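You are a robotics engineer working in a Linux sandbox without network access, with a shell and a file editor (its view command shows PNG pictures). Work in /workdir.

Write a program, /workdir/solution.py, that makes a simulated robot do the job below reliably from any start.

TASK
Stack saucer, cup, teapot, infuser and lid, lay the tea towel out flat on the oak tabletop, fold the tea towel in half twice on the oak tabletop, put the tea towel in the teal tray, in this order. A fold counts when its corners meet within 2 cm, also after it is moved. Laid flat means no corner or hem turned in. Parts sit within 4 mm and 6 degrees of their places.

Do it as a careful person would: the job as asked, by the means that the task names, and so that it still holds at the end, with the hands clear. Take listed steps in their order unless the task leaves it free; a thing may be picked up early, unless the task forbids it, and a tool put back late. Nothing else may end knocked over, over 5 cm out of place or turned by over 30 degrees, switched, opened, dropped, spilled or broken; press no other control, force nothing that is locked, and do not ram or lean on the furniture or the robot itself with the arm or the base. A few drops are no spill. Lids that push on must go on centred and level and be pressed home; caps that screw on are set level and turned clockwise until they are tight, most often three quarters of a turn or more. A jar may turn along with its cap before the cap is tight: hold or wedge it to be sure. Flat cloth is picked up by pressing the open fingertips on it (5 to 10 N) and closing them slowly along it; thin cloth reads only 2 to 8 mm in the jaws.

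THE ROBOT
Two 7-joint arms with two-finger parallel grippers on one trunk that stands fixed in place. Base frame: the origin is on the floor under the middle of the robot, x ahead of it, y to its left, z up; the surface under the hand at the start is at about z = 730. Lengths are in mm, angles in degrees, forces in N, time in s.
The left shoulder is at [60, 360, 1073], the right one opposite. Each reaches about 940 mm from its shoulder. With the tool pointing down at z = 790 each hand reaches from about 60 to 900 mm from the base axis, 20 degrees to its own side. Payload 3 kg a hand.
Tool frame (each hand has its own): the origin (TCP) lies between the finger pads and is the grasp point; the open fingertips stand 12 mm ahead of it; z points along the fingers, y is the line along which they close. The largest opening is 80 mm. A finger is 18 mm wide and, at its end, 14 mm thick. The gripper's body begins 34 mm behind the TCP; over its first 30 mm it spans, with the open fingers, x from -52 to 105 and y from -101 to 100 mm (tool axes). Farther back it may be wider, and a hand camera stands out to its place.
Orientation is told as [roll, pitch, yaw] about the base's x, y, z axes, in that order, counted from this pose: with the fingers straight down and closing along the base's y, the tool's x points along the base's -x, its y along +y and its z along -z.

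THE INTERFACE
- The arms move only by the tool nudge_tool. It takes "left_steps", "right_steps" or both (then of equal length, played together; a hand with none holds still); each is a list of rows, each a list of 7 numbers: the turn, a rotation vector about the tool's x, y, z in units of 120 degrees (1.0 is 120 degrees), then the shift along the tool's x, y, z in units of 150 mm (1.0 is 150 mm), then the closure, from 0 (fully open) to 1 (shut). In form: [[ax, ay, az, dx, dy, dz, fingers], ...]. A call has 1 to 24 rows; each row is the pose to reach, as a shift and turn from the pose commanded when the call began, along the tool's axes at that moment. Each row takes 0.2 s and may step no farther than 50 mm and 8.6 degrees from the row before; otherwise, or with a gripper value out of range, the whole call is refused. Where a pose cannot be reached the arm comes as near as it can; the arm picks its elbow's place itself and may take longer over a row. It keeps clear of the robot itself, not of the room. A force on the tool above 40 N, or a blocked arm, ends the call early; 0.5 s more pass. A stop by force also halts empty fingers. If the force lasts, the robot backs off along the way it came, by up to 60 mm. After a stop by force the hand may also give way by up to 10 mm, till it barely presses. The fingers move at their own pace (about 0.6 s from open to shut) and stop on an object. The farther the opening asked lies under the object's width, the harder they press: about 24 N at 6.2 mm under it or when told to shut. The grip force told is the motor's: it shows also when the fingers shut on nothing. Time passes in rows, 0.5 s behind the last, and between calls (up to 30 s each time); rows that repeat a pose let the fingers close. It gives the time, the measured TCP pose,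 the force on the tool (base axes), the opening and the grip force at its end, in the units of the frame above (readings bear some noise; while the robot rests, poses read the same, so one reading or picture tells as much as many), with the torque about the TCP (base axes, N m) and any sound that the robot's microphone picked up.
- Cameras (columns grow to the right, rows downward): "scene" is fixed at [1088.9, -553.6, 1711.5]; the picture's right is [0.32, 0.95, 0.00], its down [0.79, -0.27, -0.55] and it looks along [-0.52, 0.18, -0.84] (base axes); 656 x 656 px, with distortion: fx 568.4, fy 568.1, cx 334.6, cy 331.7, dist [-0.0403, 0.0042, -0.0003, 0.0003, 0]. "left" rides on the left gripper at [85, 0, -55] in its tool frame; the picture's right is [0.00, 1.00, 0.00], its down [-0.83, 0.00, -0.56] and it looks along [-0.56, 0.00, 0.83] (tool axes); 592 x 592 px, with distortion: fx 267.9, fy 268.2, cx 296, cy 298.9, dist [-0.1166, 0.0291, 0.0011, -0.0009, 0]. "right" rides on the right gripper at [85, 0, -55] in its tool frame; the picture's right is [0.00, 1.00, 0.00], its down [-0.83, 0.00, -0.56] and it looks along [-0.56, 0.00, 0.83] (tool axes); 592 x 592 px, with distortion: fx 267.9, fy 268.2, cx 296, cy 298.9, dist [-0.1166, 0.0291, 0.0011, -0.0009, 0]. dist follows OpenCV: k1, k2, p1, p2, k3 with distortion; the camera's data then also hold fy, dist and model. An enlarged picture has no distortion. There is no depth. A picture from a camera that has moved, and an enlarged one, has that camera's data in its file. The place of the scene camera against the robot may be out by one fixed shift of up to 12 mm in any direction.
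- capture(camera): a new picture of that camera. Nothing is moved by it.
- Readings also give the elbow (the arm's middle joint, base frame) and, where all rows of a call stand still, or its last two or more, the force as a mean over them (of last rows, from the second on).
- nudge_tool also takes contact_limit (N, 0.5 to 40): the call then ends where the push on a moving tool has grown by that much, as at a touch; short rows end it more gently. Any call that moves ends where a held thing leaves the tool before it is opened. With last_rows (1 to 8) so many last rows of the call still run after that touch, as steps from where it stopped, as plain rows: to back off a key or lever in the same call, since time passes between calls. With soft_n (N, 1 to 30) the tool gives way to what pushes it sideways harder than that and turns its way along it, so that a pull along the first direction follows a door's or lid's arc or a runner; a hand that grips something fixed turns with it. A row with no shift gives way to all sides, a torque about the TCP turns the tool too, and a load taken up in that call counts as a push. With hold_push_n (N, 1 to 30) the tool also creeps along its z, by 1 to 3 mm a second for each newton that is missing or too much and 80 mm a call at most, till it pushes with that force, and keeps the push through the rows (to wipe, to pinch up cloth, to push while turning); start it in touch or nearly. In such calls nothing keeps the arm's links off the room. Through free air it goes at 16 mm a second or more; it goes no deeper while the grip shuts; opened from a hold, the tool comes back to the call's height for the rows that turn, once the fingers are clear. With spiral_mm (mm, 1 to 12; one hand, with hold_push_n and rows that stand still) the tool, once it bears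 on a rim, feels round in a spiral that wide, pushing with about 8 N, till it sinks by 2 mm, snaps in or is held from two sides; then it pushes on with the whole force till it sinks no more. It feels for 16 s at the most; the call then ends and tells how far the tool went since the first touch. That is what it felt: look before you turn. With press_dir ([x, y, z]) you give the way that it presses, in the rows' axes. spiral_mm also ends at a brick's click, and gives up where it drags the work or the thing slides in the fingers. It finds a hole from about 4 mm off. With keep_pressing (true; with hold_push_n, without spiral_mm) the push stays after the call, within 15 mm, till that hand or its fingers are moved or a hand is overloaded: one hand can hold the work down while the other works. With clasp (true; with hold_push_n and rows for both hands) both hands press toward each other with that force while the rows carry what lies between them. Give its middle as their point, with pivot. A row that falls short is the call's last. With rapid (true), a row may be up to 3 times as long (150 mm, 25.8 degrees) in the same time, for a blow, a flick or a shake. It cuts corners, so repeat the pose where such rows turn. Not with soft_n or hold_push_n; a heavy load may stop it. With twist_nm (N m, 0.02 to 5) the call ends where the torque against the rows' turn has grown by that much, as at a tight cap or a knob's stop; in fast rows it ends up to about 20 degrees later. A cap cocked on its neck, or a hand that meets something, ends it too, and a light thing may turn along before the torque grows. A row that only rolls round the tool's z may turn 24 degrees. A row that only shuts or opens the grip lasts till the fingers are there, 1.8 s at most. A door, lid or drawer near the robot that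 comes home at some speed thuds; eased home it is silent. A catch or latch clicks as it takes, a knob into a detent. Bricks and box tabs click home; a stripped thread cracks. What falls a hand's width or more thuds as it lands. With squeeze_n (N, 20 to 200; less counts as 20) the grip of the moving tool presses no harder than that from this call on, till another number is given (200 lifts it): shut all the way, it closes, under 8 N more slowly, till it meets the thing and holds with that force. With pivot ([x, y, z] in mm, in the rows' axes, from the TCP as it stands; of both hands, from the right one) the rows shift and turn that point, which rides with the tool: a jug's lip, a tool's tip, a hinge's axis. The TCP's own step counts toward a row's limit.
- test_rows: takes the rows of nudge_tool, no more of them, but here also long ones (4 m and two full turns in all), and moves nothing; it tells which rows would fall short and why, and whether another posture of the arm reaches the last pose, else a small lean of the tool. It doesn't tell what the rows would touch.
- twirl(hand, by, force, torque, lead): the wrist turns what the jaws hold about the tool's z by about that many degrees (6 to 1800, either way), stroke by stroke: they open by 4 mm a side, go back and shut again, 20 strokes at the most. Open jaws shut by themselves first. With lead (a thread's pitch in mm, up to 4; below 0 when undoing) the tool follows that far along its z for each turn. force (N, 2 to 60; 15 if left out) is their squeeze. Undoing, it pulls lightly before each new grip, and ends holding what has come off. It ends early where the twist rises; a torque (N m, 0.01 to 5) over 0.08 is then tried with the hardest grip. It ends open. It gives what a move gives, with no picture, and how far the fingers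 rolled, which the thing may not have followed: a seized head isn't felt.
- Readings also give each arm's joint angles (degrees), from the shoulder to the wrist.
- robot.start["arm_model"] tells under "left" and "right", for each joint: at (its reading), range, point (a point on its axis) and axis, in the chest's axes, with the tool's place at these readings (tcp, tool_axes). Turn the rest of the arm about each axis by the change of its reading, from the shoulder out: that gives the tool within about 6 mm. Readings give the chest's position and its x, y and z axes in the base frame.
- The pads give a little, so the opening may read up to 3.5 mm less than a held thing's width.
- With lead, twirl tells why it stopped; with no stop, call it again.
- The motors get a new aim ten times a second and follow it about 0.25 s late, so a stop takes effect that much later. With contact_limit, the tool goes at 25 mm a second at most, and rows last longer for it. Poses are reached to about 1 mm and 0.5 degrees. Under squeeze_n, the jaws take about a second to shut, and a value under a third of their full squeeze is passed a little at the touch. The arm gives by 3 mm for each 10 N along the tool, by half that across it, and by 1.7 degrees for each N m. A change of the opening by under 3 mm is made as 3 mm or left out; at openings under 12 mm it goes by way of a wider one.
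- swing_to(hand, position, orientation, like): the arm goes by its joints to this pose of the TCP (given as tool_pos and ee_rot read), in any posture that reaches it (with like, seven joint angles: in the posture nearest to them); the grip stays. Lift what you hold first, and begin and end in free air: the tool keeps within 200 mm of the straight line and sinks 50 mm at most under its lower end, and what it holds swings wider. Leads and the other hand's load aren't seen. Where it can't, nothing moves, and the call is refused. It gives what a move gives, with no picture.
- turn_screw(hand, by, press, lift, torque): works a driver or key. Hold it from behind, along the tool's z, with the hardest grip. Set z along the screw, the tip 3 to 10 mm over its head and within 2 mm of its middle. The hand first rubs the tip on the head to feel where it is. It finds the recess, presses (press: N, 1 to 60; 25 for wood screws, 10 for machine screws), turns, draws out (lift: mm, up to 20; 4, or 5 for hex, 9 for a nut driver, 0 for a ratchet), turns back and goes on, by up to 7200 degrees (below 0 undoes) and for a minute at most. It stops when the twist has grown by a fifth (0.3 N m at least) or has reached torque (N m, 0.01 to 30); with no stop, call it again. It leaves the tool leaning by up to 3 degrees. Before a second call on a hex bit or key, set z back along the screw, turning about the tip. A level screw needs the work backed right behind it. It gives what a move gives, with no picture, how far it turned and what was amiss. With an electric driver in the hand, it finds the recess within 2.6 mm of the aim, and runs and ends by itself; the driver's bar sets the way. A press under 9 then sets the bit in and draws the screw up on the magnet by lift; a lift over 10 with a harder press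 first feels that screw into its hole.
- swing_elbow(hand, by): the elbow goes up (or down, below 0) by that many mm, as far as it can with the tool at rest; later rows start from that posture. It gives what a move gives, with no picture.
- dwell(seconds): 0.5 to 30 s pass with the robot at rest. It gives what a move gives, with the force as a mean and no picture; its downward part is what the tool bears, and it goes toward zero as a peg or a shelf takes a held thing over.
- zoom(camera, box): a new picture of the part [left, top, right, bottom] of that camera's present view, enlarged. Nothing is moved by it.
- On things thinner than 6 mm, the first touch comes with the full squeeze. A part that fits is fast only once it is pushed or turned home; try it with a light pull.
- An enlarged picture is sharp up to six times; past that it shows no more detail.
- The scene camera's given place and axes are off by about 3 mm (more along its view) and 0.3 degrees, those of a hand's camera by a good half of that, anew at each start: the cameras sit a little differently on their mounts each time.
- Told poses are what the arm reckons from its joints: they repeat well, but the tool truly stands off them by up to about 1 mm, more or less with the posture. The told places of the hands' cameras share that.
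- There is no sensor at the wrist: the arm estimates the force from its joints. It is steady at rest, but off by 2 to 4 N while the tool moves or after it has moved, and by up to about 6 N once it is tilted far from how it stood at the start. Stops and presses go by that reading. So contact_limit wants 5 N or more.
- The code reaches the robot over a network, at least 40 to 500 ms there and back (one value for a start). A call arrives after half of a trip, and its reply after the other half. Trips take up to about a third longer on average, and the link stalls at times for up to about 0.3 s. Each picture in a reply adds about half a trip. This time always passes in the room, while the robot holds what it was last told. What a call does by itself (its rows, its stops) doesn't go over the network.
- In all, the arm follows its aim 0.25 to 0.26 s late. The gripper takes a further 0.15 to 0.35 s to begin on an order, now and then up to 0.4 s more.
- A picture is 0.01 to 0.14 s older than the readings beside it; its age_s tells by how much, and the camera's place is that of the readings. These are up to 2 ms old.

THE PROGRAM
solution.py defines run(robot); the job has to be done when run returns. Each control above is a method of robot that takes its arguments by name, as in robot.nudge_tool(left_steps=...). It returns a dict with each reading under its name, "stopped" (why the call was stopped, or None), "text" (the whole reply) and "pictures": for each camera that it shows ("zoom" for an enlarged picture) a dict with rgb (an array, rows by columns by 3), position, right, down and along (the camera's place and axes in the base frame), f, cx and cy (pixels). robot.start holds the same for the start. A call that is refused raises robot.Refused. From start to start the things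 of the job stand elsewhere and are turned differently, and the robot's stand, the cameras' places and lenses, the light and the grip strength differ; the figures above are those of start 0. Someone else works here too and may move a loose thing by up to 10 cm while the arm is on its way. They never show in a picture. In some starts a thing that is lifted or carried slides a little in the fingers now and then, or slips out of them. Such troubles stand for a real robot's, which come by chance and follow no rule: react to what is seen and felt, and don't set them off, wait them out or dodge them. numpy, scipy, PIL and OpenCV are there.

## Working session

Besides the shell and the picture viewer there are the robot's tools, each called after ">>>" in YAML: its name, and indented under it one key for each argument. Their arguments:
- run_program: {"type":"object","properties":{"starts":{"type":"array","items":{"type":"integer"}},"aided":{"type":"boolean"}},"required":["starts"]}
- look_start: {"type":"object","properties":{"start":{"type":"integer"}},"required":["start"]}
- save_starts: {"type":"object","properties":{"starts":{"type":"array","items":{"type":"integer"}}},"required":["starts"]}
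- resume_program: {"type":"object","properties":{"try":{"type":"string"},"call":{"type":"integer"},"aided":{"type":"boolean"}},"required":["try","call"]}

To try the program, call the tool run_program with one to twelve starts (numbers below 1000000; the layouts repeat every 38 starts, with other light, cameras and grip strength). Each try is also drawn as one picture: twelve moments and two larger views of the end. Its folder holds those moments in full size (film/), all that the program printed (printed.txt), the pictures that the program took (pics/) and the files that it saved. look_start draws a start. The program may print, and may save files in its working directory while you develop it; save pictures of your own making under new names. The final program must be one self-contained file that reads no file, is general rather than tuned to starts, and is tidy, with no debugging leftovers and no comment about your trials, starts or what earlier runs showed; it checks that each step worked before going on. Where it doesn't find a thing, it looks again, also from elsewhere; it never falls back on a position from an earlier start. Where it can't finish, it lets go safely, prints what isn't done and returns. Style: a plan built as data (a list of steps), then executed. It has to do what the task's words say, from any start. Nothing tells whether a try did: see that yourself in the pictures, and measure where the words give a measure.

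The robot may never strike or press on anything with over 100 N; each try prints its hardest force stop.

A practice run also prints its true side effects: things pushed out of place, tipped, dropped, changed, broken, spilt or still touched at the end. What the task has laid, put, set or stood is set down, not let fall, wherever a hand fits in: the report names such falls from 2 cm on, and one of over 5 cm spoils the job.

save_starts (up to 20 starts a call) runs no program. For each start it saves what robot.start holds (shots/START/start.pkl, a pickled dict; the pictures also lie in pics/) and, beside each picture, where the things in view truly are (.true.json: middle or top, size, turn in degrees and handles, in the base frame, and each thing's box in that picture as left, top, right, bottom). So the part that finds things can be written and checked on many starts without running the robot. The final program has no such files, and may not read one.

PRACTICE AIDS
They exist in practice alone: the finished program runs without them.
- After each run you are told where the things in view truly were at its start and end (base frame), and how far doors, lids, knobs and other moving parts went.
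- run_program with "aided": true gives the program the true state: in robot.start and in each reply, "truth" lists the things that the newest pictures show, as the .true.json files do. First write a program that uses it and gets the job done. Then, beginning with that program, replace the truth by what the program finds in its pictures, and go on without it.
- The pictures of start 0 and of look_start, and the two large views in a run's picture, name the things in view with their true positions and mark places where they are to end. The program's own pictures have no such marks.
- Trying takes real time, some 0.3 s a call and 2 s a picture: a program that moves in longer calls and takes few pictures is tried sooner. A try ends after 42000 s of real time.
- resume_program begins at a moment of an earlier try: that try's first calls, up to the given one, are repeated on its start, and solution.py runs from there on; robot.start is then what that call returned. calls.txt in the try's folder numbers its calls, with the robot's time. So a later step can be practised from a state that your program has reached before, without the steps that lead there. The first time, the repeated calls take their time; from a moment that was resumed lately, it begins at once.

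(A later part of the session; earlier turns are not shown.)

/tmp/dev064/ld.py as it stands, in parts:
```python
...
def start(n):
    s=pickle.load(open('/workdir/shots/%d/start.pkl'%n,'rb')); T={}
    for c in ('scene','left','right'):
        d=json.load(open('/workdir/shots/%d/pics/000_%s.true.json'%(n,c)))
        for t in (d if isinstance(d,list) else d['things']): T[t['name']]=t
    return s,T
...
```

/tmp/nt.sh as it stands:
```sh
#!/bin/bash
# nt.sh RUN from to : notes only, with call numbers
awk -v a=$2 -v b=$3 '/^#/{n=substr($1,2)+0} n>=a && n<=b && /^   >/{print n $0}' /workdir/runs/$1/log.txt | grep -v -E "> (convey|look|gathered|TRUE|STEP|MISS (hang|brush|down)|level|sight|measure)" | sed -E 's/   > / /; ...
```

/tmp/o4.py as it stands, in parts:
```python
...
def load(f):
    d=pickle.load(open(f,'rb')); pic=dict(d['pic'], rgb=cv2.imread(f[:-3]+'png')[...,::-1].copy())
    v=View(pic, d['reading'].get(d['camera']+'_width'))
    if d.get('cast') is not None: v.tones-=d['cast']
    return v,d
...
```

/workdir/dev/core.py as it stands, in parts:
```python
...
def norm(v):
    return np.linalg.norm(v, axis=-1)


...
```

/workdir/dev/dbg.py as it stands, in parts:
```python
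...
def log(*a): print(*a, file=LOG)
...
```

View /workdir/view/a.png

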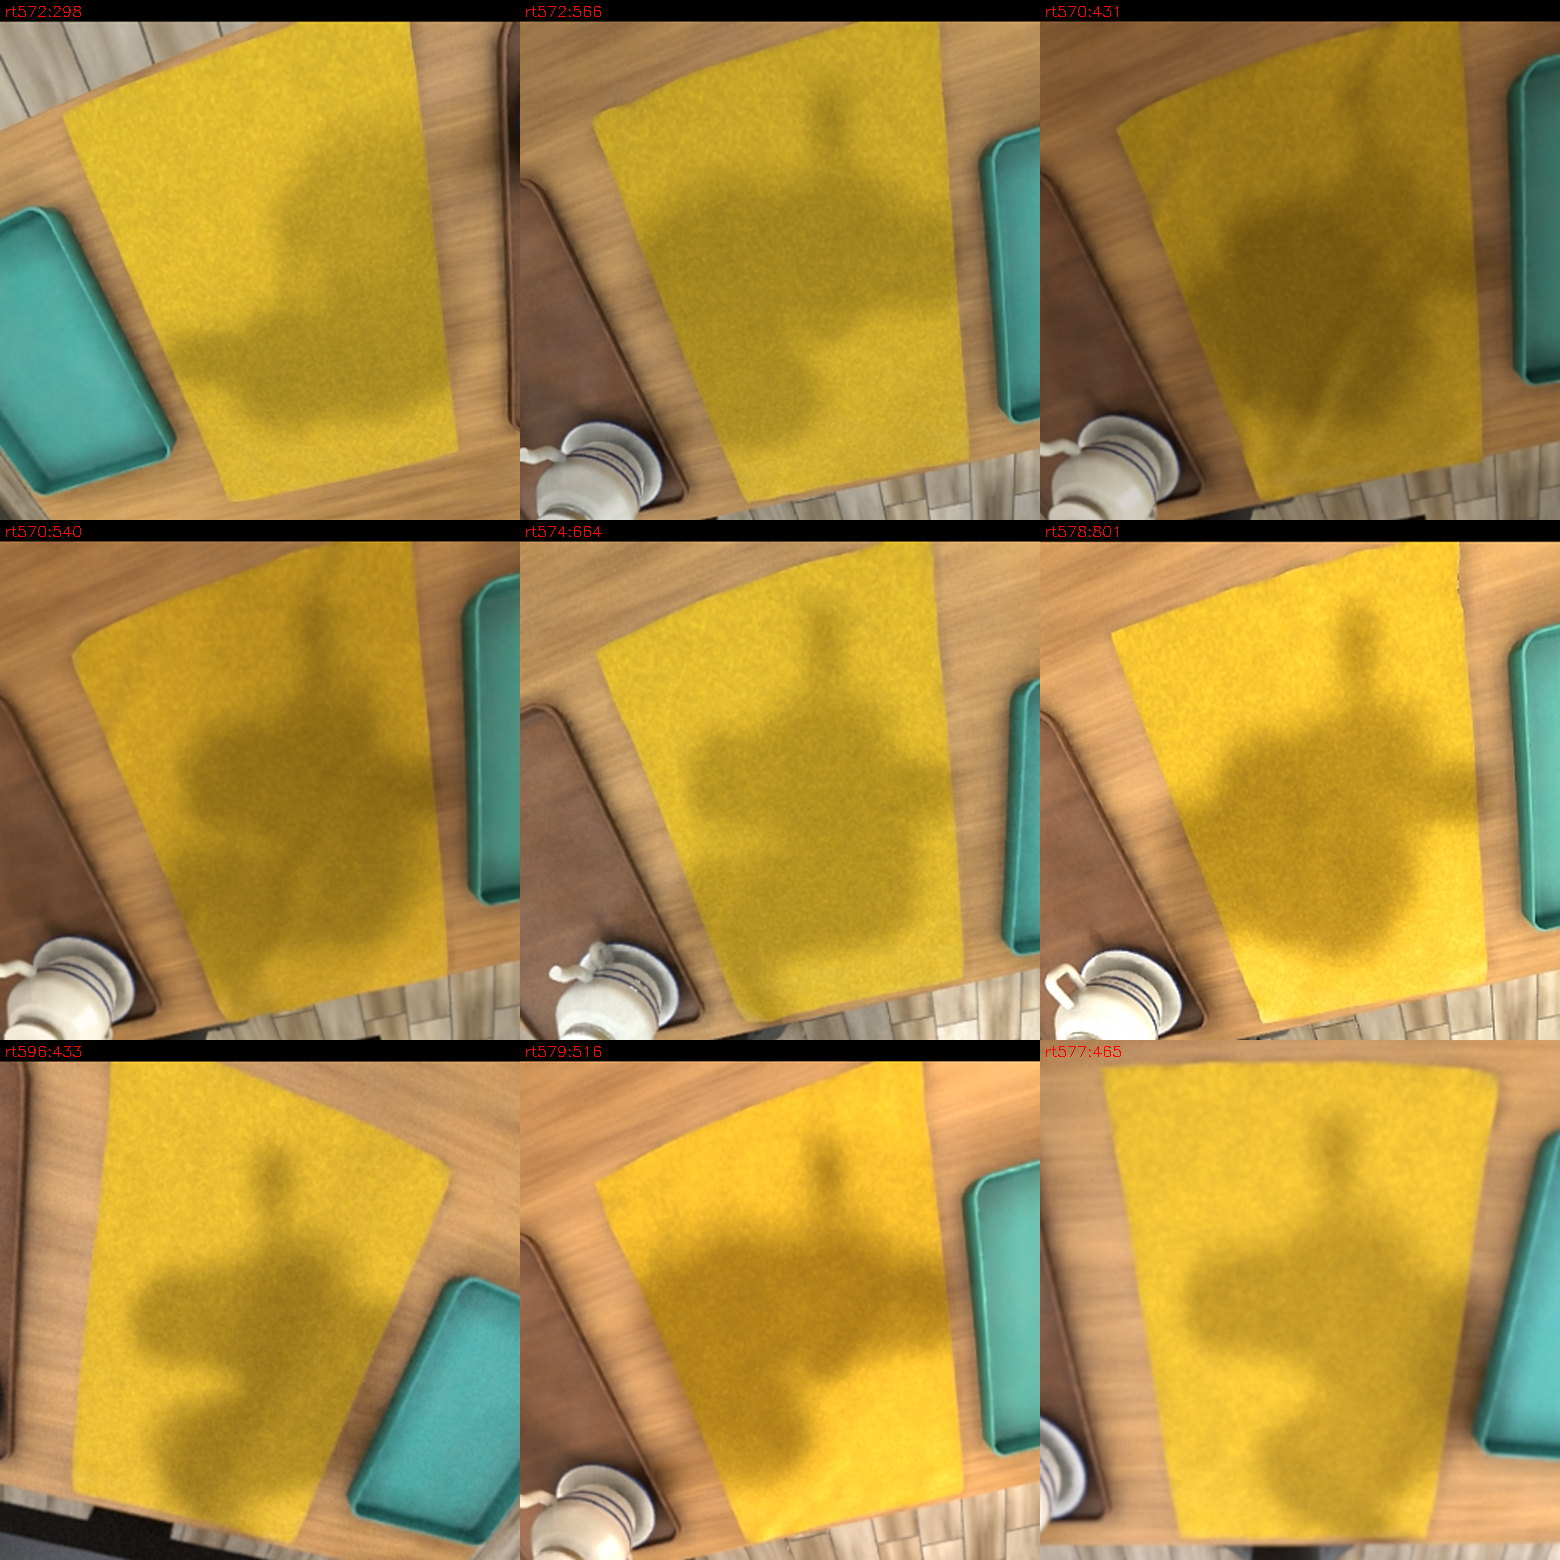

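```bash
cd /workdir; cat > /tmp/fb.py <<'E'
import re,glob,numpy as np,ast
out=[]
for f in sorted(glob.glob('/workdir/runs/06[1-9]_start*/log.txt')+glob.glob('/workdir/runs/05[5-9]_start*/log.txt')+glob.glob('/workdir/runs/07*_start*/log.txt')):
    n=0
    for l in open(f):
        if l.startswith('#'): n=int(l.split()[0][1:])
        m=re.match(r'   > flat (\[.*?\]) (\S+) (\[.*?\]) (\[.*?\]) (\S+) (\[.*?\]) TRUE(\S+) (\S+)',l)
        if not m: continue
        try: bl=np.array(eval(m[6].replace('inf','99')))
        except: continue
        C=np.array(ast.literal_eval(m[7]),float); size=ast.literal_eval(m[3])
        s=[np.linalg.norm((C[i]-C[(i+1)%4])[:2]) for i in range(4)]
        if bl.max()>5.9 and bl.max()<17: out.append((bl.max(),f.split('/')[-2][:3]+f.split('/')[-2][9:],n,size,int(max(ast.literal_eval(m[4]))),int(float(m[5])),C[:,2].astype(int).tolist(),np.round(s).astype(int).tolist(),m[8]))
for o in sorted(out): print(*[str(x).replace(' ','') for x in o])
E
python /tmp/fb.py
```

```text
6.0 069579 755 [393.7,269.7] 7 6 [1,1,1,1] [272,396,276,394] 1.0
6.1 069571 226 [399.2,272.0] 7 6 [1,1,1,1] [271,392,275,397] 0.99
6.1 069579 392 [394.3,269.0] 8 6 [2,1,1,1] [272,390,270,396] 1.0
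6.1 069582 624 [403.3,274.5] 8 6 [1,4,2,1] [269,393,272,394] 1.0
6.2 069571 725 [399.0,272.7] 7 6 [1,1,1,11] [269,392,273,393] 0.99
6.2 069577 702 [397.1,270.8] 5 4 [9,3,1,1] [274,395,271,393] 0.99
6.3 064558 205 [394.6,271.3] 7 5 [1,1,1,4] [272,392,274,393] 0.99
6.4 064561 291 [392.4,269.2] 18 14 [1,1,1,9] [269,395,271,373] 0.97
6.5 069582 382 [400.7,273.4] 7 5 [5,1,1,1] [268,394,271,392] 0.98
6.7 069573 336 [397.4,270.1] 5 5 [7,1,1,7] [273,394,269,391] 0.99
6.7 069577 269 [396.8,273.8] 6 3 [11,1,2,1] [275,394,272,394] 1.0
6.8 069596 807 [399.3,273.0] 9 7 [1,1,1,3] [270,393,275,395] 0.99
7.0 064534 352 [396.7,272.6] 8 5 [1,4,1,5] [275,395,270,396] 1.0
7.0 069579 516 [394.4,270.4] 8 7 [1,1,2,1] [271,397,274,393] 1.0
7.2 064540 327 [398.8,273.1] 8 5 [4,13,4,2] [264,388,273,395] 0.99
7.2 069578 801 [394.2,273.5] 8 5 [1,4,4,18] [270,391,267,389] 1.0
7.5 069577 465 [396.2,274.7] 8 5 [1,2,1,1] [275,395,273,395] 0.98
7.6 069596 433 [398.0,274.0] 8 5 [2,1,1,5] [270,393,274,395] 1.0
7.8 069570 431 [400.8,277.1] 9 7 [1,5,2,18] [271,395,267,382] 0.99
7.8 069572 298 [400.6,274.6] 8 5 [1,1,1,1] [276,394,270,395] 1.0
7.9 069572 380 [402.0,274.5] 9 6 [1,1,1,1] [274,395,271,395] 1.0
8.0 069572 333 [401.8,274.6] 8 6 [1,1,2,1] [275,393,269,396] 1.0
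8.3 069572 452 [400.4,275.0] 8 6 [1,1,1,1] [275,394,270,396] 1.0
8.8 069572 486 [401.0,274.2] 9 6 [1,1,1,1] [275,394,271,397] 0.98
8.8 069572 566 [400.5,274.9] 8 6 [1,1,1,1] [274,394,271,395] 0.99
9.2 069570 540 [402.6,277.9] 9 7 [1,1,1,20] [271,397,267,383] 0.99
10.1 069577 432 [397.1,271.2] 10 7 [7,1,3,1] [271,392,271,391] 0.98
12.0 069574 664 [396.3,271.0] 8 6 [1,1,1,1] [272,394,268,391] 1.0
15.0 064561 331 [398.3,273.6] 14 10 [1,1,3,1] [273,396,252,381] 1.0
15.0 069574 462 [396.4,269.9] 15 10 [5,5,1,22] [266,396,255,374] 0.99
15.2 069570 666 [399.9,277.7] 38 27 [1,6,1,18] [270,394,261,353] 0.97
16.3 069570 779 [399.4,272.7] 18 13 [1,5,1,20] [269,393,257,372] 0.98
```

```bash
cd /workdir; cat /tmp/tl.sh; bash /tmp/tl.sh 069_start570 214 224 260; bash /tmp/nt.sh 069_start570 214 224 220
```

```text
#!/bin/bash
# tl.sh RUN from to  : compact log lines between call numbers
awk -v a=$2 -v b=$3 '/^#/{n=substr($1,2)+0} n>=a && n<=b' /workdir/runs/$1/log.txt | sed -E 's/ real=[0-9]+//; s/stopped in row/row/; s/the force on the tool changed by as much as was asked.*/touch/; s/\(the readings are.*//; s/nudge_tool //; s/, /,/g; s/   > />/' | cut -c1-${4:-230}
#215 L[21] [455.0,-151.4,940.1] [0.1,0.0,-65.0] F[0.2,0.7,0.9] w41.9/0 q[34,26,21,104,-12,52,-5] R[21] [338.8,-566.3,845.7] [-2.4,-8.0,81.6] F[1.4,0.0,-2.0] w41.9/0 q[12,-5,-51,164,12,21,-131] t=385.0 
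#216 L[9] [307.0,-323.9,806.5] [0.3,0.0,-86.1] F[0.8,0.6,1.7] w41.9/0 q[54,54,22,80,-23,50,-4] R[9] [310.0,-578.1,801.8] [-0.3,-9.8,66.1] F[0.4,-0.1,-0.6] w41.9/0 q[14,10,-48,161,53,22,-152] t=387.5 
#217 L[4] [307.1,-323.8,750.9] [0.2,0.0,-86.1] F[0.4,0.7,1.8] w41.9/0 R[4] [310.0,-578.2,746.2] [-0.3,-9.8,66.1] F[0.4,-1.4,-1.8] w41.9/0 t=389.1 
#218 L[13] [307.7,-323.0,747.3] [0.3,-0.1,-86.1] F[-0.37,0.03,1.39] w41.9/0 q[55,60,20,77,-24,47,-4] R[13] [310.5,-578.0,745.5] [0.4,-9.7,65.8] F[0.16,0.86,7.39] w41.9/0 q[4,26,-34,154,77,24,-170] t=390.6 STOP row 4 (right hand): the force on the tool passed i
#219 L[9] [308.6,-324.4,744.5] [0.2,-0.3,-86.0] F[-1.04,0.96,4.99] w32.9/0 q[55,61,20,77,-24,46,-4] R[9] [310.7,-578.2,745.0] [0.4,-9.7,65.7] F[0.77,1.51,9.46] w32.9/0 q[4,26,-34,154,77,24,-170] t=392.5 STOP row 4 (right hand): the force on the tool passed its
#220 L[9] [308.9,-325.1,744.3] [0.1,-0.4,-86.0] F[-0.84,0.74,8.14] w24.6/0 q[55,61,20,76,-24,46,-4] R[9] [310.9,-578.3,745.6] [0.6,-9.6,65.3] F[-0.81,1.2,9.3] w24.6/0 q[4,26,-34,154,77,24,-169] t=395.2 STOP row 5 (right hand): the force on the tool passed its 
>gathered TRUE[[-280,-183,1],[-281,91,1],[106,98,1],[79,-145,1]] 0.99
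#221 L[2] [308.2,-325.2,750.3] [0.1,-0.4,-86.1] F[-0.6,-0.8,-1.7] w24.6/0 R[2] [310.7,-578.2,751.4] [0.6,-9.6,65.4] F[-0.5,-0.6,-1.0] w24.6/0 t=396.4  stops so far: 3,the hardest at 65 N
#222 L[1] [308.6,-325.3,750.5] [0.1,-0.4,-86.1] F[-0.41,-0.82,-1.53] w24.6/0 R[1] [310.8,-578.1,751.4] [0.6,-9.6,65.4] F[-0.22,-0.64,-1.04] w24.6/0 t=397.3  stops so far: 3,the hardest at 65 N
#223 L[4] [308.5,-325.2,750.5] [0.1,-0.4,-86.1] F[-0.42,-0.83,-1.53] w0.0/29 R[4] [310.8,-578.1,751.4] [0.6,-9.6,65.4] F[-0.21,-0.64,-1.06] w0.0/28 t=399.1  stops so far: 3,the hardest at 65 N
>pinch 0.00 ((0.00 29.40) (0.00 28.30)) TRUE[[-281,-182,1],[-283,90,1],[106,98,1],[79,-145,1]] 0.99
>FAILED lay the tea towel out flat the towel was not gripped by both hands 399.10
>STEP lay the tea towel out flat 399.10 788
#224 L[1] [308.5,-325.2,750.5] [0.1,-0.4,-86.1] F[-0.43,-0.85,-1.54] w79.6/0 R[1] [310.8,-578.1,751.4] [0.6,-9.6,65.4] F[-0.19,-0.63,-1.07] w80.0/0 t=400.9  stops so far: 3,the hardest at 65 N
223 pinch 0 ((0 29) (0 28)) TRUE[[-281,-182,1],[-283,90,1],[106,98,1],[79,-145,1]] 0.99
223 FAILED  the towel was not gripped by both hands 399.10
```

```bash
cd /workdir; cat > /tmp/sp.py <<'E'
import re,glob,sys,numpy as np
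for f in sorted(glob.glob('/workdir/runs/%s_start*/log.txt'%sys.argv[1])):
    q={}; last=None
    for l in open(f):
        if not l.startswith('#'): continue
        prev=dict(q)
        hs={m[1]:m for m in re.finditer(r' ([LR])\[(\d+)\] (\[.*?\]) (\[.*?\]) F(\[.*?\]) w(\S+)( q(\S+))?',l)}
        for h,m in hs.items():
            if m[8]: q[h]=m[8]
        if 'passed its limit' in l:
            h=re.search(r'\((left|right) hand\)',l); h=h[1][0].upper() if h else list(hs)[0]
            m=hs[h]; p=np.array(eval(m[3])); key=(h,tuple((p/8).round()))
            if key!=last: print(f.split('/')[-2][9:],l.split()[0],h,m[2],'r=%d'%np.hypot(p[0]-60,p[1]-(360 if h=='L' else -360)),'z%d'%p[2],re.search(r'row (\d+)',l)[1],re.search(r'limit at (\d+)',l)[1],prev.get(h),q.get(h))
            last=key
E
python /tmp/sp.py 069
```

```text
570 #218 R 13 r=332 z745 4 61 [14,10,-48,161,53,22,-152] [4,26,-34,154,77,24,-170]
570 #313 R 13 r=307 z745 4 87 [12,6,-46,165,18,22,-2] [-1,22,-25,159,51,17,-27]
570 #436 R 13 r=303 z746 6 66 [50,26,-75,162,57,36,-28] [31,34,-52,156,74,33,-40]
570 #438 R 9 r=304 z746 3 59 [31,34,-52,156,74,33,-41] [31,34,-51,156,74,33,-40]
570 #545 R 13 r=294 z747 4 91 [-34,2,-6,168,-10,20,-11] [-34,17,-6,165,-11,8,-9]
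570 #784 R 13 r=317 z744 4 62 [-26,5,-15,164,-8,21,-17] [-31,19,-9,161,-4,10,-19]
571 #301 R 1 r=470 z745 1 42 [38,30,-10,141,-40,0,71] [38,30,-10,141,-40,0,71]
571 #319 R 14 r=474 z745 9 48 [41,18,-10,147,-22,7,56] [45,30,-12,142,-22,0,58]
571 #822 R 14 r=476 z745 7 49 [37,20,-7,146,-24,7,56] [41,30,-11,142,-26,0,58]
571 #835 R 1 r=481 z744 1 40 [43,31,-12,141,-25,1,60] [43,31,-12,141,-25,1,60]
573 #628 R 14 r=486 z747 7 52 [27,21,4,142,-37,11,68] [35,30,-4,138,-43,5,74]
573 #853 R 14 r=484 z746 7 71 [32,20,0,143,-32,10,61] [38,30,-6,139,-36,3,67]
574 #561 R 9 r=589 z1324 9 46 [-1,22,-26,79,26,90,-97] [8,12,-22,66,8,102,-100]
574 #563 L 4 r=777 z1355 4 44 [43,29,10,57,-5,53,-121] [43,29,10,57,-5,53,-121]
575 #446 R 13 r=353 z746 7 61 [-26,8,-4,157,8,24,9] [-30,20,0,155,10,15,6]
575 #448 R 9 r=354 z745 3 52 [-30,20,0,155,10,14,6] [-30,20,0,155,10,14,7]
578 #642 R 14 r=441 z745 7 54 [-65,14,50,147,-25,26,-86] [-34,28,15,143,-37,12,-64]
578 #643 R 10 r=442 z745 4 51 [-34,28,15,143,-37,12,-64] [-34,28,15,142,-37,12,-63]
578 #673 R 14 r=440 z745 5 73 [-70,29,49,143,-53,27,-58] [-29,27,11,144,-29,11,-74]
578 #675 R 10 r=442 z745 3 71 [-29,28,11,144,-29,11,-74] [-28,28,10,143,-29,11,-74]
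578 #704 R 4 r=431 z746 4 53 [-62,23,41,147,-17,18,-90] [-62,23,41,147,-17,18,-90]
578 #716 R 16 r=435 z746 3 47 [-48,30,26,145,-17,11,-91] [-48,30,26,145,-18,11,-90]
596 #502 R 14 r=456 z746 10 50 [-6,24,39,143,-40,24,68] [3,33,28,138,-52,19,78]
596 #842 R 14 r=446 z745 4 65 [-14,24,44,145,-43,24,68] [22,28,11,143,-26,11,57]
596 #843 R 10 r=448 z745 5 52 [22,28,11,143,-26,11,57] [23,28,10,143,-26,11,57]
```

```bash
cd /workdir; cat > /tmp/sp2.py <<'E'
import re,glob,sys,pickle,numpy as np
from scipy.spatial.transform import Rotation as Ro
st=pickle.load(open('/workdir/shots/4/start.pkl','rb')); M=st['arm_model']
def fk(h,q):
    m=M['left' if h=='L' else 'right']; J=m['joints'] if 'joints' in m else None
    R=np.eye(3); t=np.zeros(3); ax=[]; pt=[]
    for j,qq in zip(J,q):
        a=R@np.array(j['axis']); p=R@np.array(j['point'])+t; ax.append(a); pt.append(p)
        r=Ro.from_rotvec(a*np.radians(qq-j['at'])).as_matrix(); R=r@R; t=r@(t-p)+p
    tcp=R@np.array(m['tcp'])+t
    return np.array([np.cross(a,tcp-p) for a,p in zip(ax,pt)]).T, np.array(ax).T
rows=[]
for f in sorted(glob.glob('/workdir/runs/06[5-9]_start*/log.txt')+glob.glob('/workdir/runs/07*_start*/log.txt')):
    L=[l for l in open(f)]
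    for i,l in enumerate(L):
        if not l.startswith('#'): continue
        hs={m[1]:m for m in re.finditer(r' ([LR])\[(\d+)\] (\[.*?\]) (\[.*?\]) F(\[.*?\]) w(\S+)( q(\S+))?',l)}
        for h,m in hs.items():
            p=np.array(eval(m[3])); F=eval(m[5])
            if m[8] and p[2]<752 and int(m[2]) in (13,14,15,16) and (F[2]>3.5 or 'passed its limit' in l):
                w=re.search(r'\((left|right) hand\)',l); sp='passed its limit' in l and (not w or w[1][0].upper()==h)
                q=eval(m[8]); J,A=fk(h,q)
                rows.append((sp,np.hypot(p[0]-60,p[1]-(360 if h=='L' else -360)),h,q,np.round(J[2]).astype(int).tolist(),f.split('/')[-2][9:],l.split()[0],m[4]))
pickle.dump(rows,open('/tmp/sp.pkl','wb'))
print(len(rows),sum(r[0] for r in rows))
for r in sorted(rows,key=lambda r:r[1]):
    if r[1]<500: print('SPIKE' if r[0] else '     ',int(r[1]),*[str(x).replace(' ','') for x in r[2:]])
print([ (int(r[1]),r[3]) for r in rows if r[0] and r[1]>=500])
E
python - <<'E'
import pickle
st=pickle.load(open('/workdir/shots/4/start.pkl','rb')); M=st['arm_model']; print(str(M['right'])[:700])
E
python /tmp/sp2.py 2>&1 | tail -90
```

```text
{'at': [-27.17, -24.72, 2.33, 148.94, 1.2, 55.73, -25.82], 'range': [[-164.0, 164.0], [-99.0, 99.0], [-164.0, 164.0], [6.0, 174.0], [-164.0, 164.0], [-33.0, 179.0], [-209.0, 119.0]], 'point': [[60.0, -360.0, 0.0], [60.0, -360.0, 0.0], [-57.6, -299.7, 287.0], [10.6, -330.9, 321.5], [339.1, -487.2, 173.7], [339.1, -487.2, 173.7], [418.5, -525.4, 66.7]], 'axis': [[0.0, 0.0, 1.0], [0.4566, 0.8897, 0.0], [-0.3721, 0.191, 0.9084], [0.4235, 0.9058, -0.017], [0.7449, -0.3588, -0.5626], [0.4342, 0.9008, 0.0003], [0.0007, 0.0, -1.0]], 'slides': [False, False, False, False, False, False, False], 'tcp': [418.5, -525.4, -33.3], 'tool_axes':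 [[-1.0, -0.0015, -0.0007], [-0.0015, 1.0, 0.0], [0.0007, 0.0, -1
Traceback (most recent call last):
  File "/tmp/sp2.py", line 22, in <module>
    q=eval(m[8]); J,A=fk(h,q)
                      ~~^^^^^
  File "/tmp/sp2.py", line 7, in fk
    for j,qq in zip(J,q):
                ~~~^^^^^
TypeError: 'NoneType' object is not iterable
```

```bash
cd /workdir; python - <<'E'
s=open('/tmp/sp2.py').read()
s=s.replace("J=m['joints'] if 'joints' in m else None","J=[dict(axis=a,point=p,at=t) for a,p,t in zip(m['axis'],m['point'],m['at'])]")
s=s.replace("if r[1]<500: print(","if r[1]<500 and (r[0] or r[1]<470 or r[3][5]<15): print(").replace("for x in r[2:]]","for x in r[2:5]]")
open('/tmp/sp2.py','w').write(s)
E
python /tmp/sp2.py 2>&1 | tail -90
```

```text
302 21
SPIKE 294 R [-34,17,-6,165,-11,8,-9] [0,-289,-8,-119,1,-50,0]
SPIKE 296 R [-42,17,-1,164,-22,9,-1] [0,-294,4,-122,0,-51,0]
SPIKE 303 R [31,34,-52,156,74,33,-40] [0,-109,-161,-78,-4,-60,0]
SPIKE 307 R [-1,22,-25,159,51,17,-27] [0,-240,-68,-105,2,-53,0]
SPIKE 317 R [-31,19,-9,161,-4,10,-19] [0,-310,-19,-135,3,-51,0]
      327 R [-71,22,23,161,-13,7,-125] [0,-271,65,-127,-9,-64,0]
SPIKE 332 R [4,26,-34,154,77,24,-170] [0,-231,-102,-120,0,-54,0]
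      344 R [0,23,-19,153,77,17,-157] [0,-301,-64,-141,-1,-56,0]
SPIKE 353 R [-30,20,0,155,10,15,6] [0,-351,-2,-166,0,-50,0]
      363 R [-42,22,11,154,26,10,-148] [0,-361,25,-173,-5,-59,0]
      365 R [-27,22,0,152,41,13,-158] [0,-370,-10,-175,-3,-57,0]
      396 R [11,24,7,147,-47,17,-27] [0,-391,32,-194,2,-56,0]
      397 R [12,24,4,147,-46,16,-30] [0,-397,22,-196,3,-56,0]
      414 R [3,24,-10,148,-32,11,-55] [0,-406,-26,-208,6,-65,0]
      426 R [-22,26,12,142,-12,23,-161] [0,-410,48,-212,0,-52,0]
      426 R [8,26,0,144,65,8,-119] [0,-423,-23,-210,-9,-73,0]
      426 R [-27,30,19,148,-36,0,-34] [0,-364,110,-186,-9,-116,0]
SPIKE 431 R [-48,30,26,145,-16,11,-91] [0,-358,123,-201,-8,-86,0]
      431 R [-2,26,0,147,-1,7,-58] [0,-429,0,-217,0,-88,0]
SPIKE 435 R [-48,30,26,145,-18,11,-90] [0,-356,123,-201,-8,-87,0]
      437 R [12,27,-5,142,63,12,-122] [0,-428,-39,-216,-7,-69,0]
SPIKE 440 R [-29,27,11,144,-29,11,-74] [0,-421,57,-220,0,-87,0]
SPIKE 441 R [-34,28,15,143,-37,12,-64] [0,-409,77,-217,0,-88,0]
      441 R [-114,-58,120,133,72,54,-48] [0,156,-347,-88,-15,-63,0]
SPIKE 443 R [-29,28,11,143,-29,11,-74] [0,-425,59,-220,0,-87,0]
      443 R [-34,28,15,142,-37,12,-64] [0,-419,78,-227,1,-91,0]
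      443 R [-1,27,-2,144,7,9,-64] [0,-446,-12,-229,0,-88,0]
      445 R [-14,27,6,144,-20,9,-42] [0,-439,34,-227,1,-90,0]
      445 R [6,28,2,142,58,7,-108] [0,-440,-16,-218,-10,-78,0]
SPIKE 446 R [22,28,11,143,-26,11,57] [0,-426,58,-221,0,-87,0]
      454 R [17,30,-16,141,37,13,-81] [0,-412,-87,-215,0,-87,0]
SPIKE 455 R [3,33,28,138,-51,19,77] [0,-368,149,-211,0,-88,0]
SPIKE 456 R [3,33,28,138,-52,19,78] [0,-368,149,-211,0,-88,0]
      457 R [10,32,22,138,-78,16,104] [0,-387,123,-207,4,-79,0]
      457 R [-12,29,14,144,26,2,-78] [0,-445,49,-232,-13,-94,0]
      458 R [-10,28,5,142,-14,10,-47] [0,-453,29,-235,0,-89,0]
      459 R [2,28,-5,142,13,10,-72] [0,-453,-28,-235,0,-89,0]
      460 R [25,30,8,138,-68,10,98] [0,-444,62,-226,9,-81,0]
      460 R [-6,29,1,136,4,25,-170] [0,-455,5,-230,0,-51,0]
      461 R [-37,31,20,139,-40,15,-47] [0,-409,109,-222,0,-89,0]
      461 R [-26,35,8,121,5,53,13] [0,-452,51,-210,13,24,0]
      461 R [32,29,2,139,-62,7,94] [0,-457,36,-234,11,-85,0]
      463 R [-44,35,31,137,-55,21,-6] [0,-351,169,-202,0,-87,0]
      465 R [-45,30,14,139,-30,14,-93] [0,-438,77,-232,0,-87,0]
      465 R [14,30,10,138,-69,9,90] [0,-439,74,-228,9,-87,0]
      466 R [26,29,4,140,-11,11,-7] [0,-465,24,-242,0,-89,0]
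      467 R [16,30,8,137,-69,9,90] [0,-453,65,-237,10,-85,0]
      467 R [27,30,-2,139,-59,4,85] [0,-463,22,-232,13,-90,0]
      468 R [26,30,0,139,-58,5,84] [0,-461,30,-231,11,-90,0]
      468 R [37,29,-9,142,-38,1,69] [0,-466,-18,-242,13,-100,0]
      468 R [32,29,-5,140,-51,2,78] [0,-472,6,-245,14,-98,0]
      469 R [32,30,-5,140,-50,3,78] [0,-465,5,-234,13,-93,0]
      469 R [6,28,-2,140,6,12,-178] [0,-469,-11,-248,0,-88,0]
      469 R [38,30,-10,141,-40,0,71] [0,-471,-22,-243,15,-101,0]
      472 R [18,28,-9,139,20,13,-186] [0,-466,-48,-255,0,-91,0]
SPIKE 474 R [45,30,-12,142,-22,0,58] [0,-469,-44,-249,13,-107,0]
SPIKE 476 R [41,30,-11,142,-26,0,58] [0,-469,-36,-246,13,-105,0]
      477 R [6,30,-6,138,12,12,-60] [0,-473,-35,-249,0,-90,0]
SPIKE 478 R [43,30,-12,141,-25,1,60] [0,-475,-43,-254,14,-105,0]
      481 R [11,31,-14,136,30,14,-85] [0,-461,-82,-252,0,-93,0]
      481 R [-18,31,12,137,-25,14,-45] [0,-458,70,-242,0,-88,0]
SPIKE 484 R [38,30,-6,139,-36,3,67] [0,-486,-8,-257,12,-102,0]
      485 R [26,31,4,136,-57,8,84] [0,-476,46,-247,10,-90,0]
      486 R [40,30,-8,139,-37,3,68] [0,-485,-17,-257,13,-99,0]
SPIKE 486 R [35,30,-4,138,-43,5,74] [0,-486,3,-255,12,-96,0]
      486 R [22,31,8,136,-59,10,86] [0,-465,64,-243,8,-89,0]
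      486 R [27,31,3,136,-58,7,85] [0,-478,43,-248,11,-91,0]
      486 R [23,31,7,135,-60,10,87] [0,-476,59,-252,9,-88,0]
      487 R [28,31,2,136,-56,7,85] [0,-481,37,-249,11,-91,0]
      488 R [36,31,-5,138,-43,4,75] [0,-483,0,-248,12,-95,0]
SPIKE 489 R [44,30,-9,140,-23,3,59] [0,-482,-31,-257,11,-104,0]
      489 R [-19,31,10,136,-22,14,-45] [0,-472,59,-251,0,-89,0]
      494 R [-12,31,7,135,-15,14,-66] [0,-488,42,-261,0,-90,0]
[]
```

```bash
cd /workdir; grep -h "passed its limit" runs/06[0-9]_start*/log.txt | awk '{two=($0 ~ / L\[/ && $0 ~ / R\[/); hand=($0 ~ /\(left hand\)/)?"left":(($0 ~ /\(right hand\)/)?"right":"-"); c[two" "hand" "$3 ~ /^L/]++; k=two" "hand; d[k]++} END{for(k in d) print k, d[k]}'; bash /tmp/tl.sh 069_start571 296 302 330; bash /tmp/tl.sh 069_start578 641 643 400; grep -n "^#642 " runs/069_start578/log.txt | cut -c280-900
```

```text
1 left 2
0 right 48
1 right 63
0 left 1
#296 L[1] [611.7,-105.8,753.7] [-0.2,0.1,179.3] F[1.04,-0.13,-1.34] w19.7/0 R[1] [452.7,-104.5,755.5] [0.0,-9.8,-0.9] F[0.19,-0.22,1.72] w20.4/0 t=517.7 
#297 L[4] [612.4,-105.6,841.7] [-0.2,0.1,179.3] F[0.1,-0.6,-0.2] w19.7/0 R[4] [452.2,-105.5,843.6] [0.1,-9.8,-1.0] F[-0.3,0.4,-0.2] w20.4/0 t=519.2 
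#298 L[5] [610.8,-106.0,803.6] [0.3,-0.1,179.2] F[0.5,0.1,0.6] w19.7/0 R[5] [451.4,-104.2,805.5] [-0.2,-10.2,-0.3] F[-0.4,-0.6,0.1] w20.4/0 t=521.0 
#299 L[4] [610.3,-106.1,748.6] [0.3,-0.1,179.2] F[1.1,-0.9,1.3] w19.7/0 R[4] [451.5,-103.9,751.1] [-0.2,-10.2,-0.4] F[-0.2,-1.2,1.1] w20.4/0 t=522.5 
#300 L[16] [612.8,-110.7,744.5] [0.2,0.4,179.2] F[-1.21,-0.34,18.46] w57.5/0 q[7,72,48,75,-57,57,-115] R[16] [453.7,-103.3,745.4] [0.1,-10.5,-0.7] F[-1.52,-1.14,17.69] w58.9/0 q[38,30,-10,141,-40,0,71] t=526.8 
#301 L[1] [613.1,-110.5,745.1] [0.1,0.4,179.2] F[0.16,-3.49,20.08] w59.5/0 R[1] [454.2,-102.4,745.6] [0.0,-10.3,-0.6] F[-1.89,-1.79,22.06] w59.9/0 t=528.1 STOP row 1 (right hand): the force on the tool passed its limit at 42 N 
#302 L[4] [613.9,-110.7,831.8] [0.2,0.4,179.2] F[0.5,1.1,-0.6] w59.5/0 R[4] [454.1,-103.0,832.9] [0.0,-10.3,-0.6] F[-0.3,-0.2,-0.3] w59.9/0 t=529.6  stops so far: 1,the hardest at 42 N
#641 L[4] [520.2,-300.5,751.4] [0.1,-9.9,-100.7] F[-0.8,0.3,-0.4] w53.8/0 R[4] [490.1,-453.9,747.7] [0.4,0.1,79.2] F[0.5,0.1,1.5] w54.0/0 t=906.5  stops so far: 1
#642 L[14] [521.4,-302.7,747.0] [-0.2,-10.1,-100.9] F[-1.74,3.03,9.62] w47.6/1 q[45,77,19,47,-13,52,-45] R[14] [491.2,-454.9,745.6] [0.0,0.3,79.2] F[-0.59,1.3,11.74] w48.0/0 q[-34,28,15,143,-37,12,-64] t=908.3 STOP row 7 (right hand): the force on the tool passed its limit at 54 N 
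#643 L[10] [521.9,-304.3,746.7] [-0.8,-10.3,-100.7] F[-1.71,3.17,11.91] w39.6/0 q[45,78,19,44,-12,53,-46] R[10] [492.3,-455.0,745.0] [0.0,0.6,79.4] F[-2.05,0.28,13.64] w39.6/1 q[-34,28,15,142,-37,12,-63] t=910.0 STOP row 4 (right hand): the force on the tool passed its limit at 51 N 
 the force on the tool passed its limit at 54 N (the readings are from after the stop); the commanded pose is now the measured one stops so far: 2, the hardest at 54 N
```

```bash
cd /workdir; cat > /tmp/sp3.py <<'E'
exec(open('/tmp/sp2.py').read().split('rows=[]')[0])
rows=pickle.load(open('/tmp/sp.pkl','rb'))
from scipy.stats import mannwhitneyu
F={}
for sp,r,h,q,*_ in rows:
    J,A=fk(h,q); J6=np.vstack([J/1000,A]); P=np.linalg.pinv(J6.T)
    C=J6@J6.T
    f=dict(r=r,smin=np.linalg.svd(J6)[1][-1],Px=np.linalg.norm(P[0]),Pz=np.linalg.norm(P[2]),Pf=np.linalg.norm(P[:3],2),czz=C[2,2],j4=q[3],j6=q[5],j5=abs(q[4]),cxy=np.linalg.eigvalsh(C[:2,:2])[0],cz_s=1/np.linalg.inv(C[:3,:3])[2,2],cmin=np.linalg.eigvalsh(C[:3,:3])[0])
    for k,v in f.items(): F.setdefault(k,[]).append(v)
S=np.array([r[0] for r in rows]); R=np.array([r[1] for r in rows])
for k,v in F.items():
    v=np.array(v); m=R<500
    print(k,'auc %.2f'%(mannwhitneyu(v[S&m],v[~S&m])[0]/(S&m).sum()/(~S&m).sum()),'spike',np.round(np.percentile(v[S],[0,25,50,75,100]),3),'none<500',np.round(np.percentile(v[~S&m],[0,25,50,75,100]),3),'>500',np.round(np.percentile(v[~m],[0,25,50,75,100]),3))
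E
python /tmp/sp3.py; grep -c "" runs/069_start571/calls.txt; sed -n '300,301p' runs/069_start571/calls.txt | cut -c1-300
```

```text
r auc 0.32 spike [294.908 332.076 441.519 474.993 489.362] none<500 [327.821 443.915 464.523 481.726 498.259] >500 [500.266 597.468 656.261 722.802 829.756]
smin auc 0.51 spike [0.08  0.127 0.145 0.153 0.192] none<500 [0.084 0.101 0.132 0.187 0.227] >500 [0.048 0.123 0.164 0.193 0.222]
Px auc 0.33 spike [3.436 3.995 4.214 4.903 5.803] none<500 [3.532 4.153 4.724 6.021 7.244] >500 [ 3.033  4.36   4.839  6.255 11.978]
Pz auc 0.52 spike [ 4.217  5.191  5.823  6.542 11.537] none<500 [3.104 4.454 5.75  7.174 9.75 ] >500 [2.598 2.739 2.933 3.274 5.306]
Pf auc 0.51 spike [ 4.951  5.562  6.245  6.966 11.923] none<500 [ 4.343  4.836  6.635  8.789 10.571] >500 [ 4.424  5.004  5.863  7.919 20.427]
czz auc 0.33 spike [0.048 0.117 0.21  0.293 0.313] none<500 [0.098 0.235 0.269 0.292 0.317] >500 [0.246 0.455 0.547 0.651 0.946]
j4 auc 0.76 spike [138. 141. 143. 155. 165.] none<500 [121. 136. 139. 142. 161.] >500 [ 46.  78.  99. 116. 133.]
j6 auc 0.48 spike [ 0.  5. 11. 15. 33.] none<500 [ 0.    7.   10.5  14.25 54.  ] >500 [ 7. 26. 36. 49. 63.]
j5 auc 0.41 spike [ 4. 22. 26. 43. 77.] none<500 [ 1.  20.  37.5 58.  78. ] >500 [ 0.  6. 16. 28. 83.]
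cxy auc 0.31 spike [0.229 0.302 0.382 0.44  0.448] none<500 [0.268 0.42  0.432 0.446 0.48 ] >500 [0.23  0.311 0.363 0.405 0.46 ]
cz_s auc 0.30 spike [0.021 0.045 0.065 0.081 0.085] none<500 [0.038 0.071 0.079 0.083 0.105] >500 [0.076 0.113 0.127 0.138 0.155]
cmin auc 0.26 spike [0.02  0.039 0.046 0.053 0.053] none<500 [0.034 0.05  0.052 0.054 0.075] >500 [0.02  0.047 0.054 0.058 0.062]
846
300 526.8 s nudge_tool
301 528.1 s nudge_tool
```

```bash
cd /workdir; for s in 571 573 575 577 578 579 582 596; do echo "== $s"; awk '/^#/{n=substr($1,2)+0} /> fold |> tray \[|MISS (fold|tray|thin)|VARIANT/{print n, $0}' runs/069_start$s/log.txt | sed -E 's/   > //; s/TRUE.*//; s/\.[0-9]+//g; s/, /,/g; s/fold \[[-0-9,]+\] \[[-0-9,]+\]/fold/; s/ w \[.*//; s/MISS thin.*/thin/; s/VARIANT //' | cut -c1-110 | awk '{ if ($2=="A"||$2=="B"||$2=="thin") printf "%s:%s ",$1,$2; else print}'; done
```

```text
== 571
 B
251 fold -180 [200,276] [7,2,0,2] 4 1 279 
252 MISS fold [[6,136,2],[1,-138,2],[-4,-137,3],[-3,139,5]] f1 [10,5] max 277 top 18
265:thin 295:thin 340 fold 14 [144,205] [2,8,3,1] 5 1 207 
341 MISS fold [[0,-1,3],[-7,-2,5],[-3,-2,6],[10,5,1]] f1 [11,4] max 18 top 18
380 tray [-107,-76] [102,82] [145,203] [5,6,1,2] 4 
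381 MISS tray [[0,-1,7],[-5,-3,9],[-1,-1,10],[7,4,5]] f1 [9,5] max 14 top 22
381:A 752 fold -179 [199,277] [6,3,0,1] 4 1 280 
753 MISS fold [[3,136,2],[2,-137,1],[-3,-136,3],[-3,137,11]] f1 [11,5] max 274 top 17
768:thin 798:thin 828:thin == 573
 B
363 fold -0 [199,276] [2,4,2,0] 2 1 280 
364 MISS fold [[7,-137,1],[2,139,1],[-4,136,1],[-5,-137,8]] f1 [14,7] max 276 top 17
390 fold -74 [144,205] [7,3,5,2] 4 1 207 
391 MISS fold [[4,1,4],[-7,5,3],[-6,0,5],[9,-6,1]] f1 [10,5] max 20 top 20
419 tray [-100,-71] [113,88] [143,202] [4,4,3,3] 2 
420 MISS tray [[3,1,9],[-4,5,11],[-3,-3,11],[4,-3,5]] f1 [6,8] max 12 top 25
420:A 590 fold 0 [199,281] [9,2,5,2] 7 1 289 
591 MISS fold [[-3,143,5],[-4,-131,4],[7,-144,1],[0,133,1]] f1 [11,17] max 287 top 17
605:thin 634:thin 676 fold -74 [145,203] [6,4,4,3] 4 1 204 
677 MISS fold [[-4,0,9],[14,-4,1],[-3,1,1],[-7,3,1]] f1 [9,18] max 22 top 19
702 tray [-96,-88] [117,85] [146,198] [5,8,4,2] 6 
703 MISS tray [[4,1,13],[6,-9,5],[-5,2,5],[-5,5,6]] f1 [12,15] max 17 top 27
703:B 813 fold 0 [200,282] [9,3,5,5] 7 1 288 
814 MISS fold [[5,-146,1],[0,132,2],[-2,144,2],[-2,-129,6]] f1 [18,12] max 289 top 15
829:thin 859:thin == 575
 B
334 fold -135 [229,204] [4,6,12,61] 43 0 207 
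335 MISS fold [[15,58,10],[84,-76,1],[-112,-23,1],[12,41,32]] f1 [28,203] max 203 top 39
803 fold -179 [197,283] [12,3,10,4] 10 1 291 
804 MISS fold [[-5,148,1],[-6,-129,5],[13,-146,1],[-2,126,16]] f1 [27,26] max 295 top 16
== 577
 B
294 fold -180 [199,276] [3,5,0,1] 3 1 278 
295 MISS fold [[-1,-137,12],[-2,138,1],[4,137,1],[0,-139,1]] f1 [11,6] max 277 top 15
322 fold 12 [145,200] [6,7,5,0] 4 1 201 
323 MISS fold [[0,3,16],[17,4,3],[-5,-8,1],[-11,0,3]] f1 [17,25] max 28 top 27
364 tray [-106,101] [93,255] [144,195] [13,5,5,2] 9 
365 MISS tray [[15,-4,18],[12,8,3],[-10,-5,2],[-17,0,4]] f1 [35,26] max 35 top 26
524 fold 15 [201,277] [0,5,2,1] 3 1 280 
525 MISS fold [[-2,-139,8],[-3,136,1],[2,140,1],[2,-137,1]] f1 [9,6] max 278 top 14
553 fold 0 [143,201] [6,4,4,2] 3 1 201 
554 MISS fold [[10,-4,1],[-4,-2,3],[-6,2,2],[-1,3,1]] f1 [14,5] max 17 top 20
598 tray [-102,-64] [101,83] [142,201] [6,3,3,2] 3 
599 MISS tray [[7,-5,5],[-2,0,8],[-4,3,7],[-1,3,6]] f1 [11,4] max 12 top 21
599:A 729 fold -180 [198,276] [5,3,1,0] 2 1 280 
730 MISS fold [[-2,-135,9],[-1,140,5],[3,134,2],[1,-140,1]] f1 [10,8] max 280 top 16
758 fold 14 [142,201] [4,8,4,3] 4 1 199 
759 MISS fold [[-8,-1,10],[7,3,1],[2,-2,2],[-1,0,4]] f1 [9,7] max 17 top 22
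799 tray [-100,-65] [106,94] [151,195] [13,14,8,6] 10 
800 MISS tray [[6,-9,18],[8,16,5],[-8,-2,36],[-7,-5,46]] f1 [31,39] max 48 top 46
== 578
 A
618 fold -0 [199,276] [5,1,1,0] 4 1 283 
619 MISS fold [[0,-139,1],[3,132,1],[-1,138,17],[-2,-130,2]] f1 [9,18] max 277 top 18
649:thin 679:thin 711:thin == 579
 B
244 fold -0 [200,280] [2,4,1,1] 2 1 283 
245 MISS fold [[-3,136,1],[-3,-139,3],[2,-137,1],[5,140,1]] f1 [9,6] max 278 top 15
276 fold -74 [140,200] [6,1,1,3] 3 1 201 
277 MISS fold [[-5,-3,4],[11,-4,1],[-2,2,2],[-5,5,2]] f1 [8,14] max 17 top 19
305 tray [-98,-79] [123,90] [143,202] [4,1,3,1] 3 
306 MISS tray [[-3,-2,9],[6,-4,5],[-1,3,6],[-2,3,7]] f1 [6,10] max 10 top 27
306:A 575 fold 0 [202,284] [7,4,3,2] 4 1 289 
576 MISS fold [[-7,142,1],[-2,-134,2],[10,-142,1],[-1,133,1]] f1 [10,14] max 284 top 17
589:thin 616:thin 644:thin 780 fold 1 [200,285] [6,2,2,3] 4 1 286 
781 MISS fold [[-6,142,1],[-1,-133,6],[8,-143,4],[-1,133,1]] f1 [10,13] max 285 top 16
794:thin 823:thin 864 fold -91 [145,202] [4,14,5,8] 12 1 209 
865 MISS fold [[-3,6,5],[11,-5,1],[-2,-11,1],[-6,10,3]] f1 [5,15] max 23 top 21
== 582
 A
408 fold 1 [198,278] [5,3,0,0] 3 1 280 
409 MISS fold [[-5,134,5],[-1,-135,2],[5,-137,1],[1,138,1]] f1 [8,6] max 275 top 12
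422:thin 451:thin 492 fold -86 [199,221] [64,23,3,29] 61 1 143 
493 MISS fold [[22,-73,7],[19,-72,6],[45,59,1],[-86,86,1]] f1 [192,133] max 191 top 41
650 fold 0 [202,279] [5,2,0,1] 3 1 281 
651 MISS fold [[4,136,2],[3,-139,1],[-2,-135,8],[-5,139,5]] f1 [9,9] max 277 top 16
678 fold -90 [143,203] [4,2,3,4] 2 1 205 
679 MISS fold [[-5,4,6],[-2,3,5],[14,-5,1],[-7,-2,8]] f1 [7,18] max 21 top 20
707 tray [-95,-89] [119,71] [144,201] [6,3,2,3] 5 
708 MISS tray [[-4,3,10],[-1,1,9],[10,-7,5],[-4,3,12]] f1 [2,15] max 18 top 21
708:B == 596
 A
491 fold 0 [202,279] [7,5,2,1] 4 1 280 
492 MISS fold [[2,135,1],[3,-138,1],[-1,-137,2],[-4,140,1]] f1 [8,4] max 278 top 15
507:thin 550 fold -87 [143,203] [8,2,3,2] 6 1 202 
551 MISS fold [[-8,2,4],[4,2,1],[16,-5,1],[-12,2,5]] f1 [4,14] max 29 top 22
583 tray [-101,-75] [106,80] [145,201] [4,4,9,3] 7 
584 MISS tray [[-8,0,7],[-7,2,5],[8,-3,5],[6,0,11]] f1 [15,16] max 16 top 25
584:B 831 fold 0 [201,277] [3,3,2,1] 1 1 282 
832 MISS fold [[-3,-135,5],[-4,139,1],[6,137,2],[1,-140,1]] f1 [8,10] max 279 top 15
862 fold -90 [143,199] [4,3,2,2] 3 1 200 
863 MISS fold [[10,-2,1],[-10,-3,3],[-8,2,2],[8,2,2]] f1 [5,5] max 20 top 19
896 tray [-95,-92] [123,76] [142,199] [4,2,2,3] 3 
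897 MISS tray [[9,-5,5],[-5,2,10],[-5,2,8],[2,1,6]] f1 [10,2] max 17 top 25
897:A 
```

```bash
cd /workdir; cat /tmp/f1.py; bash /tmp/nt.sh 069_start579 208 277 200 | grep -v "choose\|convey\|towel outline"
```

```text
import re,glob,numpy as np
for f in sorted(glob.glob('/workdir/runs/06[1-4]_*/log.txt')):
    L=open(f).read().split('\n'); flat=None; step=''
    for i,l in enumerate(L):
        if l.startswith('   > STEP'): step=l
        if l.startswith('   > ends') and 'again' not in step:
            flat=np.array(eval(re.search(r'TRUE(\[\[.*?\]\])',l)[1])); o=np.argsort(flat[:,0]); s='near z %s far z %s'%(flat[o[:2],2],flat[o[2:],2])
        if l.startswith('   > fold ') and flat is not None and 'again' not in step:
            C=np.array(eval(re.search(r'TRUE(\[\[.*?\]\])',l)[1]),float); a=float(re.findall(r'\] (-?[\d.]+) \[',l)[0]); on=np.array([np.cos(np.radians(a)),np.sin(np.radians(a)),0]); 
            bottom=o[2:] if on[0]>0 else o[:2]; pair={0:3,3:0,1:2,2:1}
            d=[(int((C[b]-C[pair[b]])@on),int((C[b]-C[pair[b]])@np.cross([0,0,1],on))) for b in bottom]
            print(f[14:26],s,'onward %4d'%a,'bottom short by',d,'z',C[:,2].astype(int)); flat=None
208 reach 1 33 ((l [-77,71] -91 10) (r [-81,-156] -271 0))
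220 pinch 3 ((3 1) (3 0)) TRUE[[-260,94,1],[-264,-180,1],[98,-182,2],[99,94,2]] 0.91
221 MISS pinched [[-180,135,1],[-179,-140,1],[182,-135,2],[178,141,2]] f1 [359,361] max 454 top 18 w [3,3] t 394.0
244 fold [-63,-21,2] [-63,-20,0] -0 [200,280] [2,4,1,1] 2 1 283 TRUE[[-161,115,1],[-161,-160,3],[-156,-157,1],[-153,119,1]] 0.51
245 MISS fold [[-3,136,1],[-3,-139,3],[2,-137,1],[5,140,1]] f1 [9,6] max 278 top 15 w [] t 431.1
245 reach 0 14 ((l [15,-21] -180 0) (r [-143,-20] -0 10))
245 within 14 [-63,-20,0] -0.20
245 ends ([-143,-20,0] [15,-21,0]) TRUE[[-161,115,1],[-161,-160,3],[-156,-157,1],[-153,119,1]] 0.51
245 reach 0 14 ((l [15,-21] -180 0) (r [-143,-20] -0 10))
262 pinch 1 ((3 42) (3 43)) TRUE[[-161,99,1],[-162,-138,2],[-156,-138,1],[-154,104,1]] 0.45
263 MISS pinched [[-117,-3,1],[120,-3,2],[119,2,1],[-122,4,1]] f1 [8,6] max 241 top 23 w [3,3] t 461.7
276 fold [-89,-32,2] [-90,-32,0] -74 [140,200] [6,1,1,3] 3 1 201 TRUE[[-205,6,4],[-202,-9,1],[-200,4,2],[-197,8,2]] 0.26
277 MISS fold [[-5,-3,4],[11,-4,1],[-2,2,2],[-5,5,2]] f1 [8,14] max 17 top 19 w [] t 489.4
```

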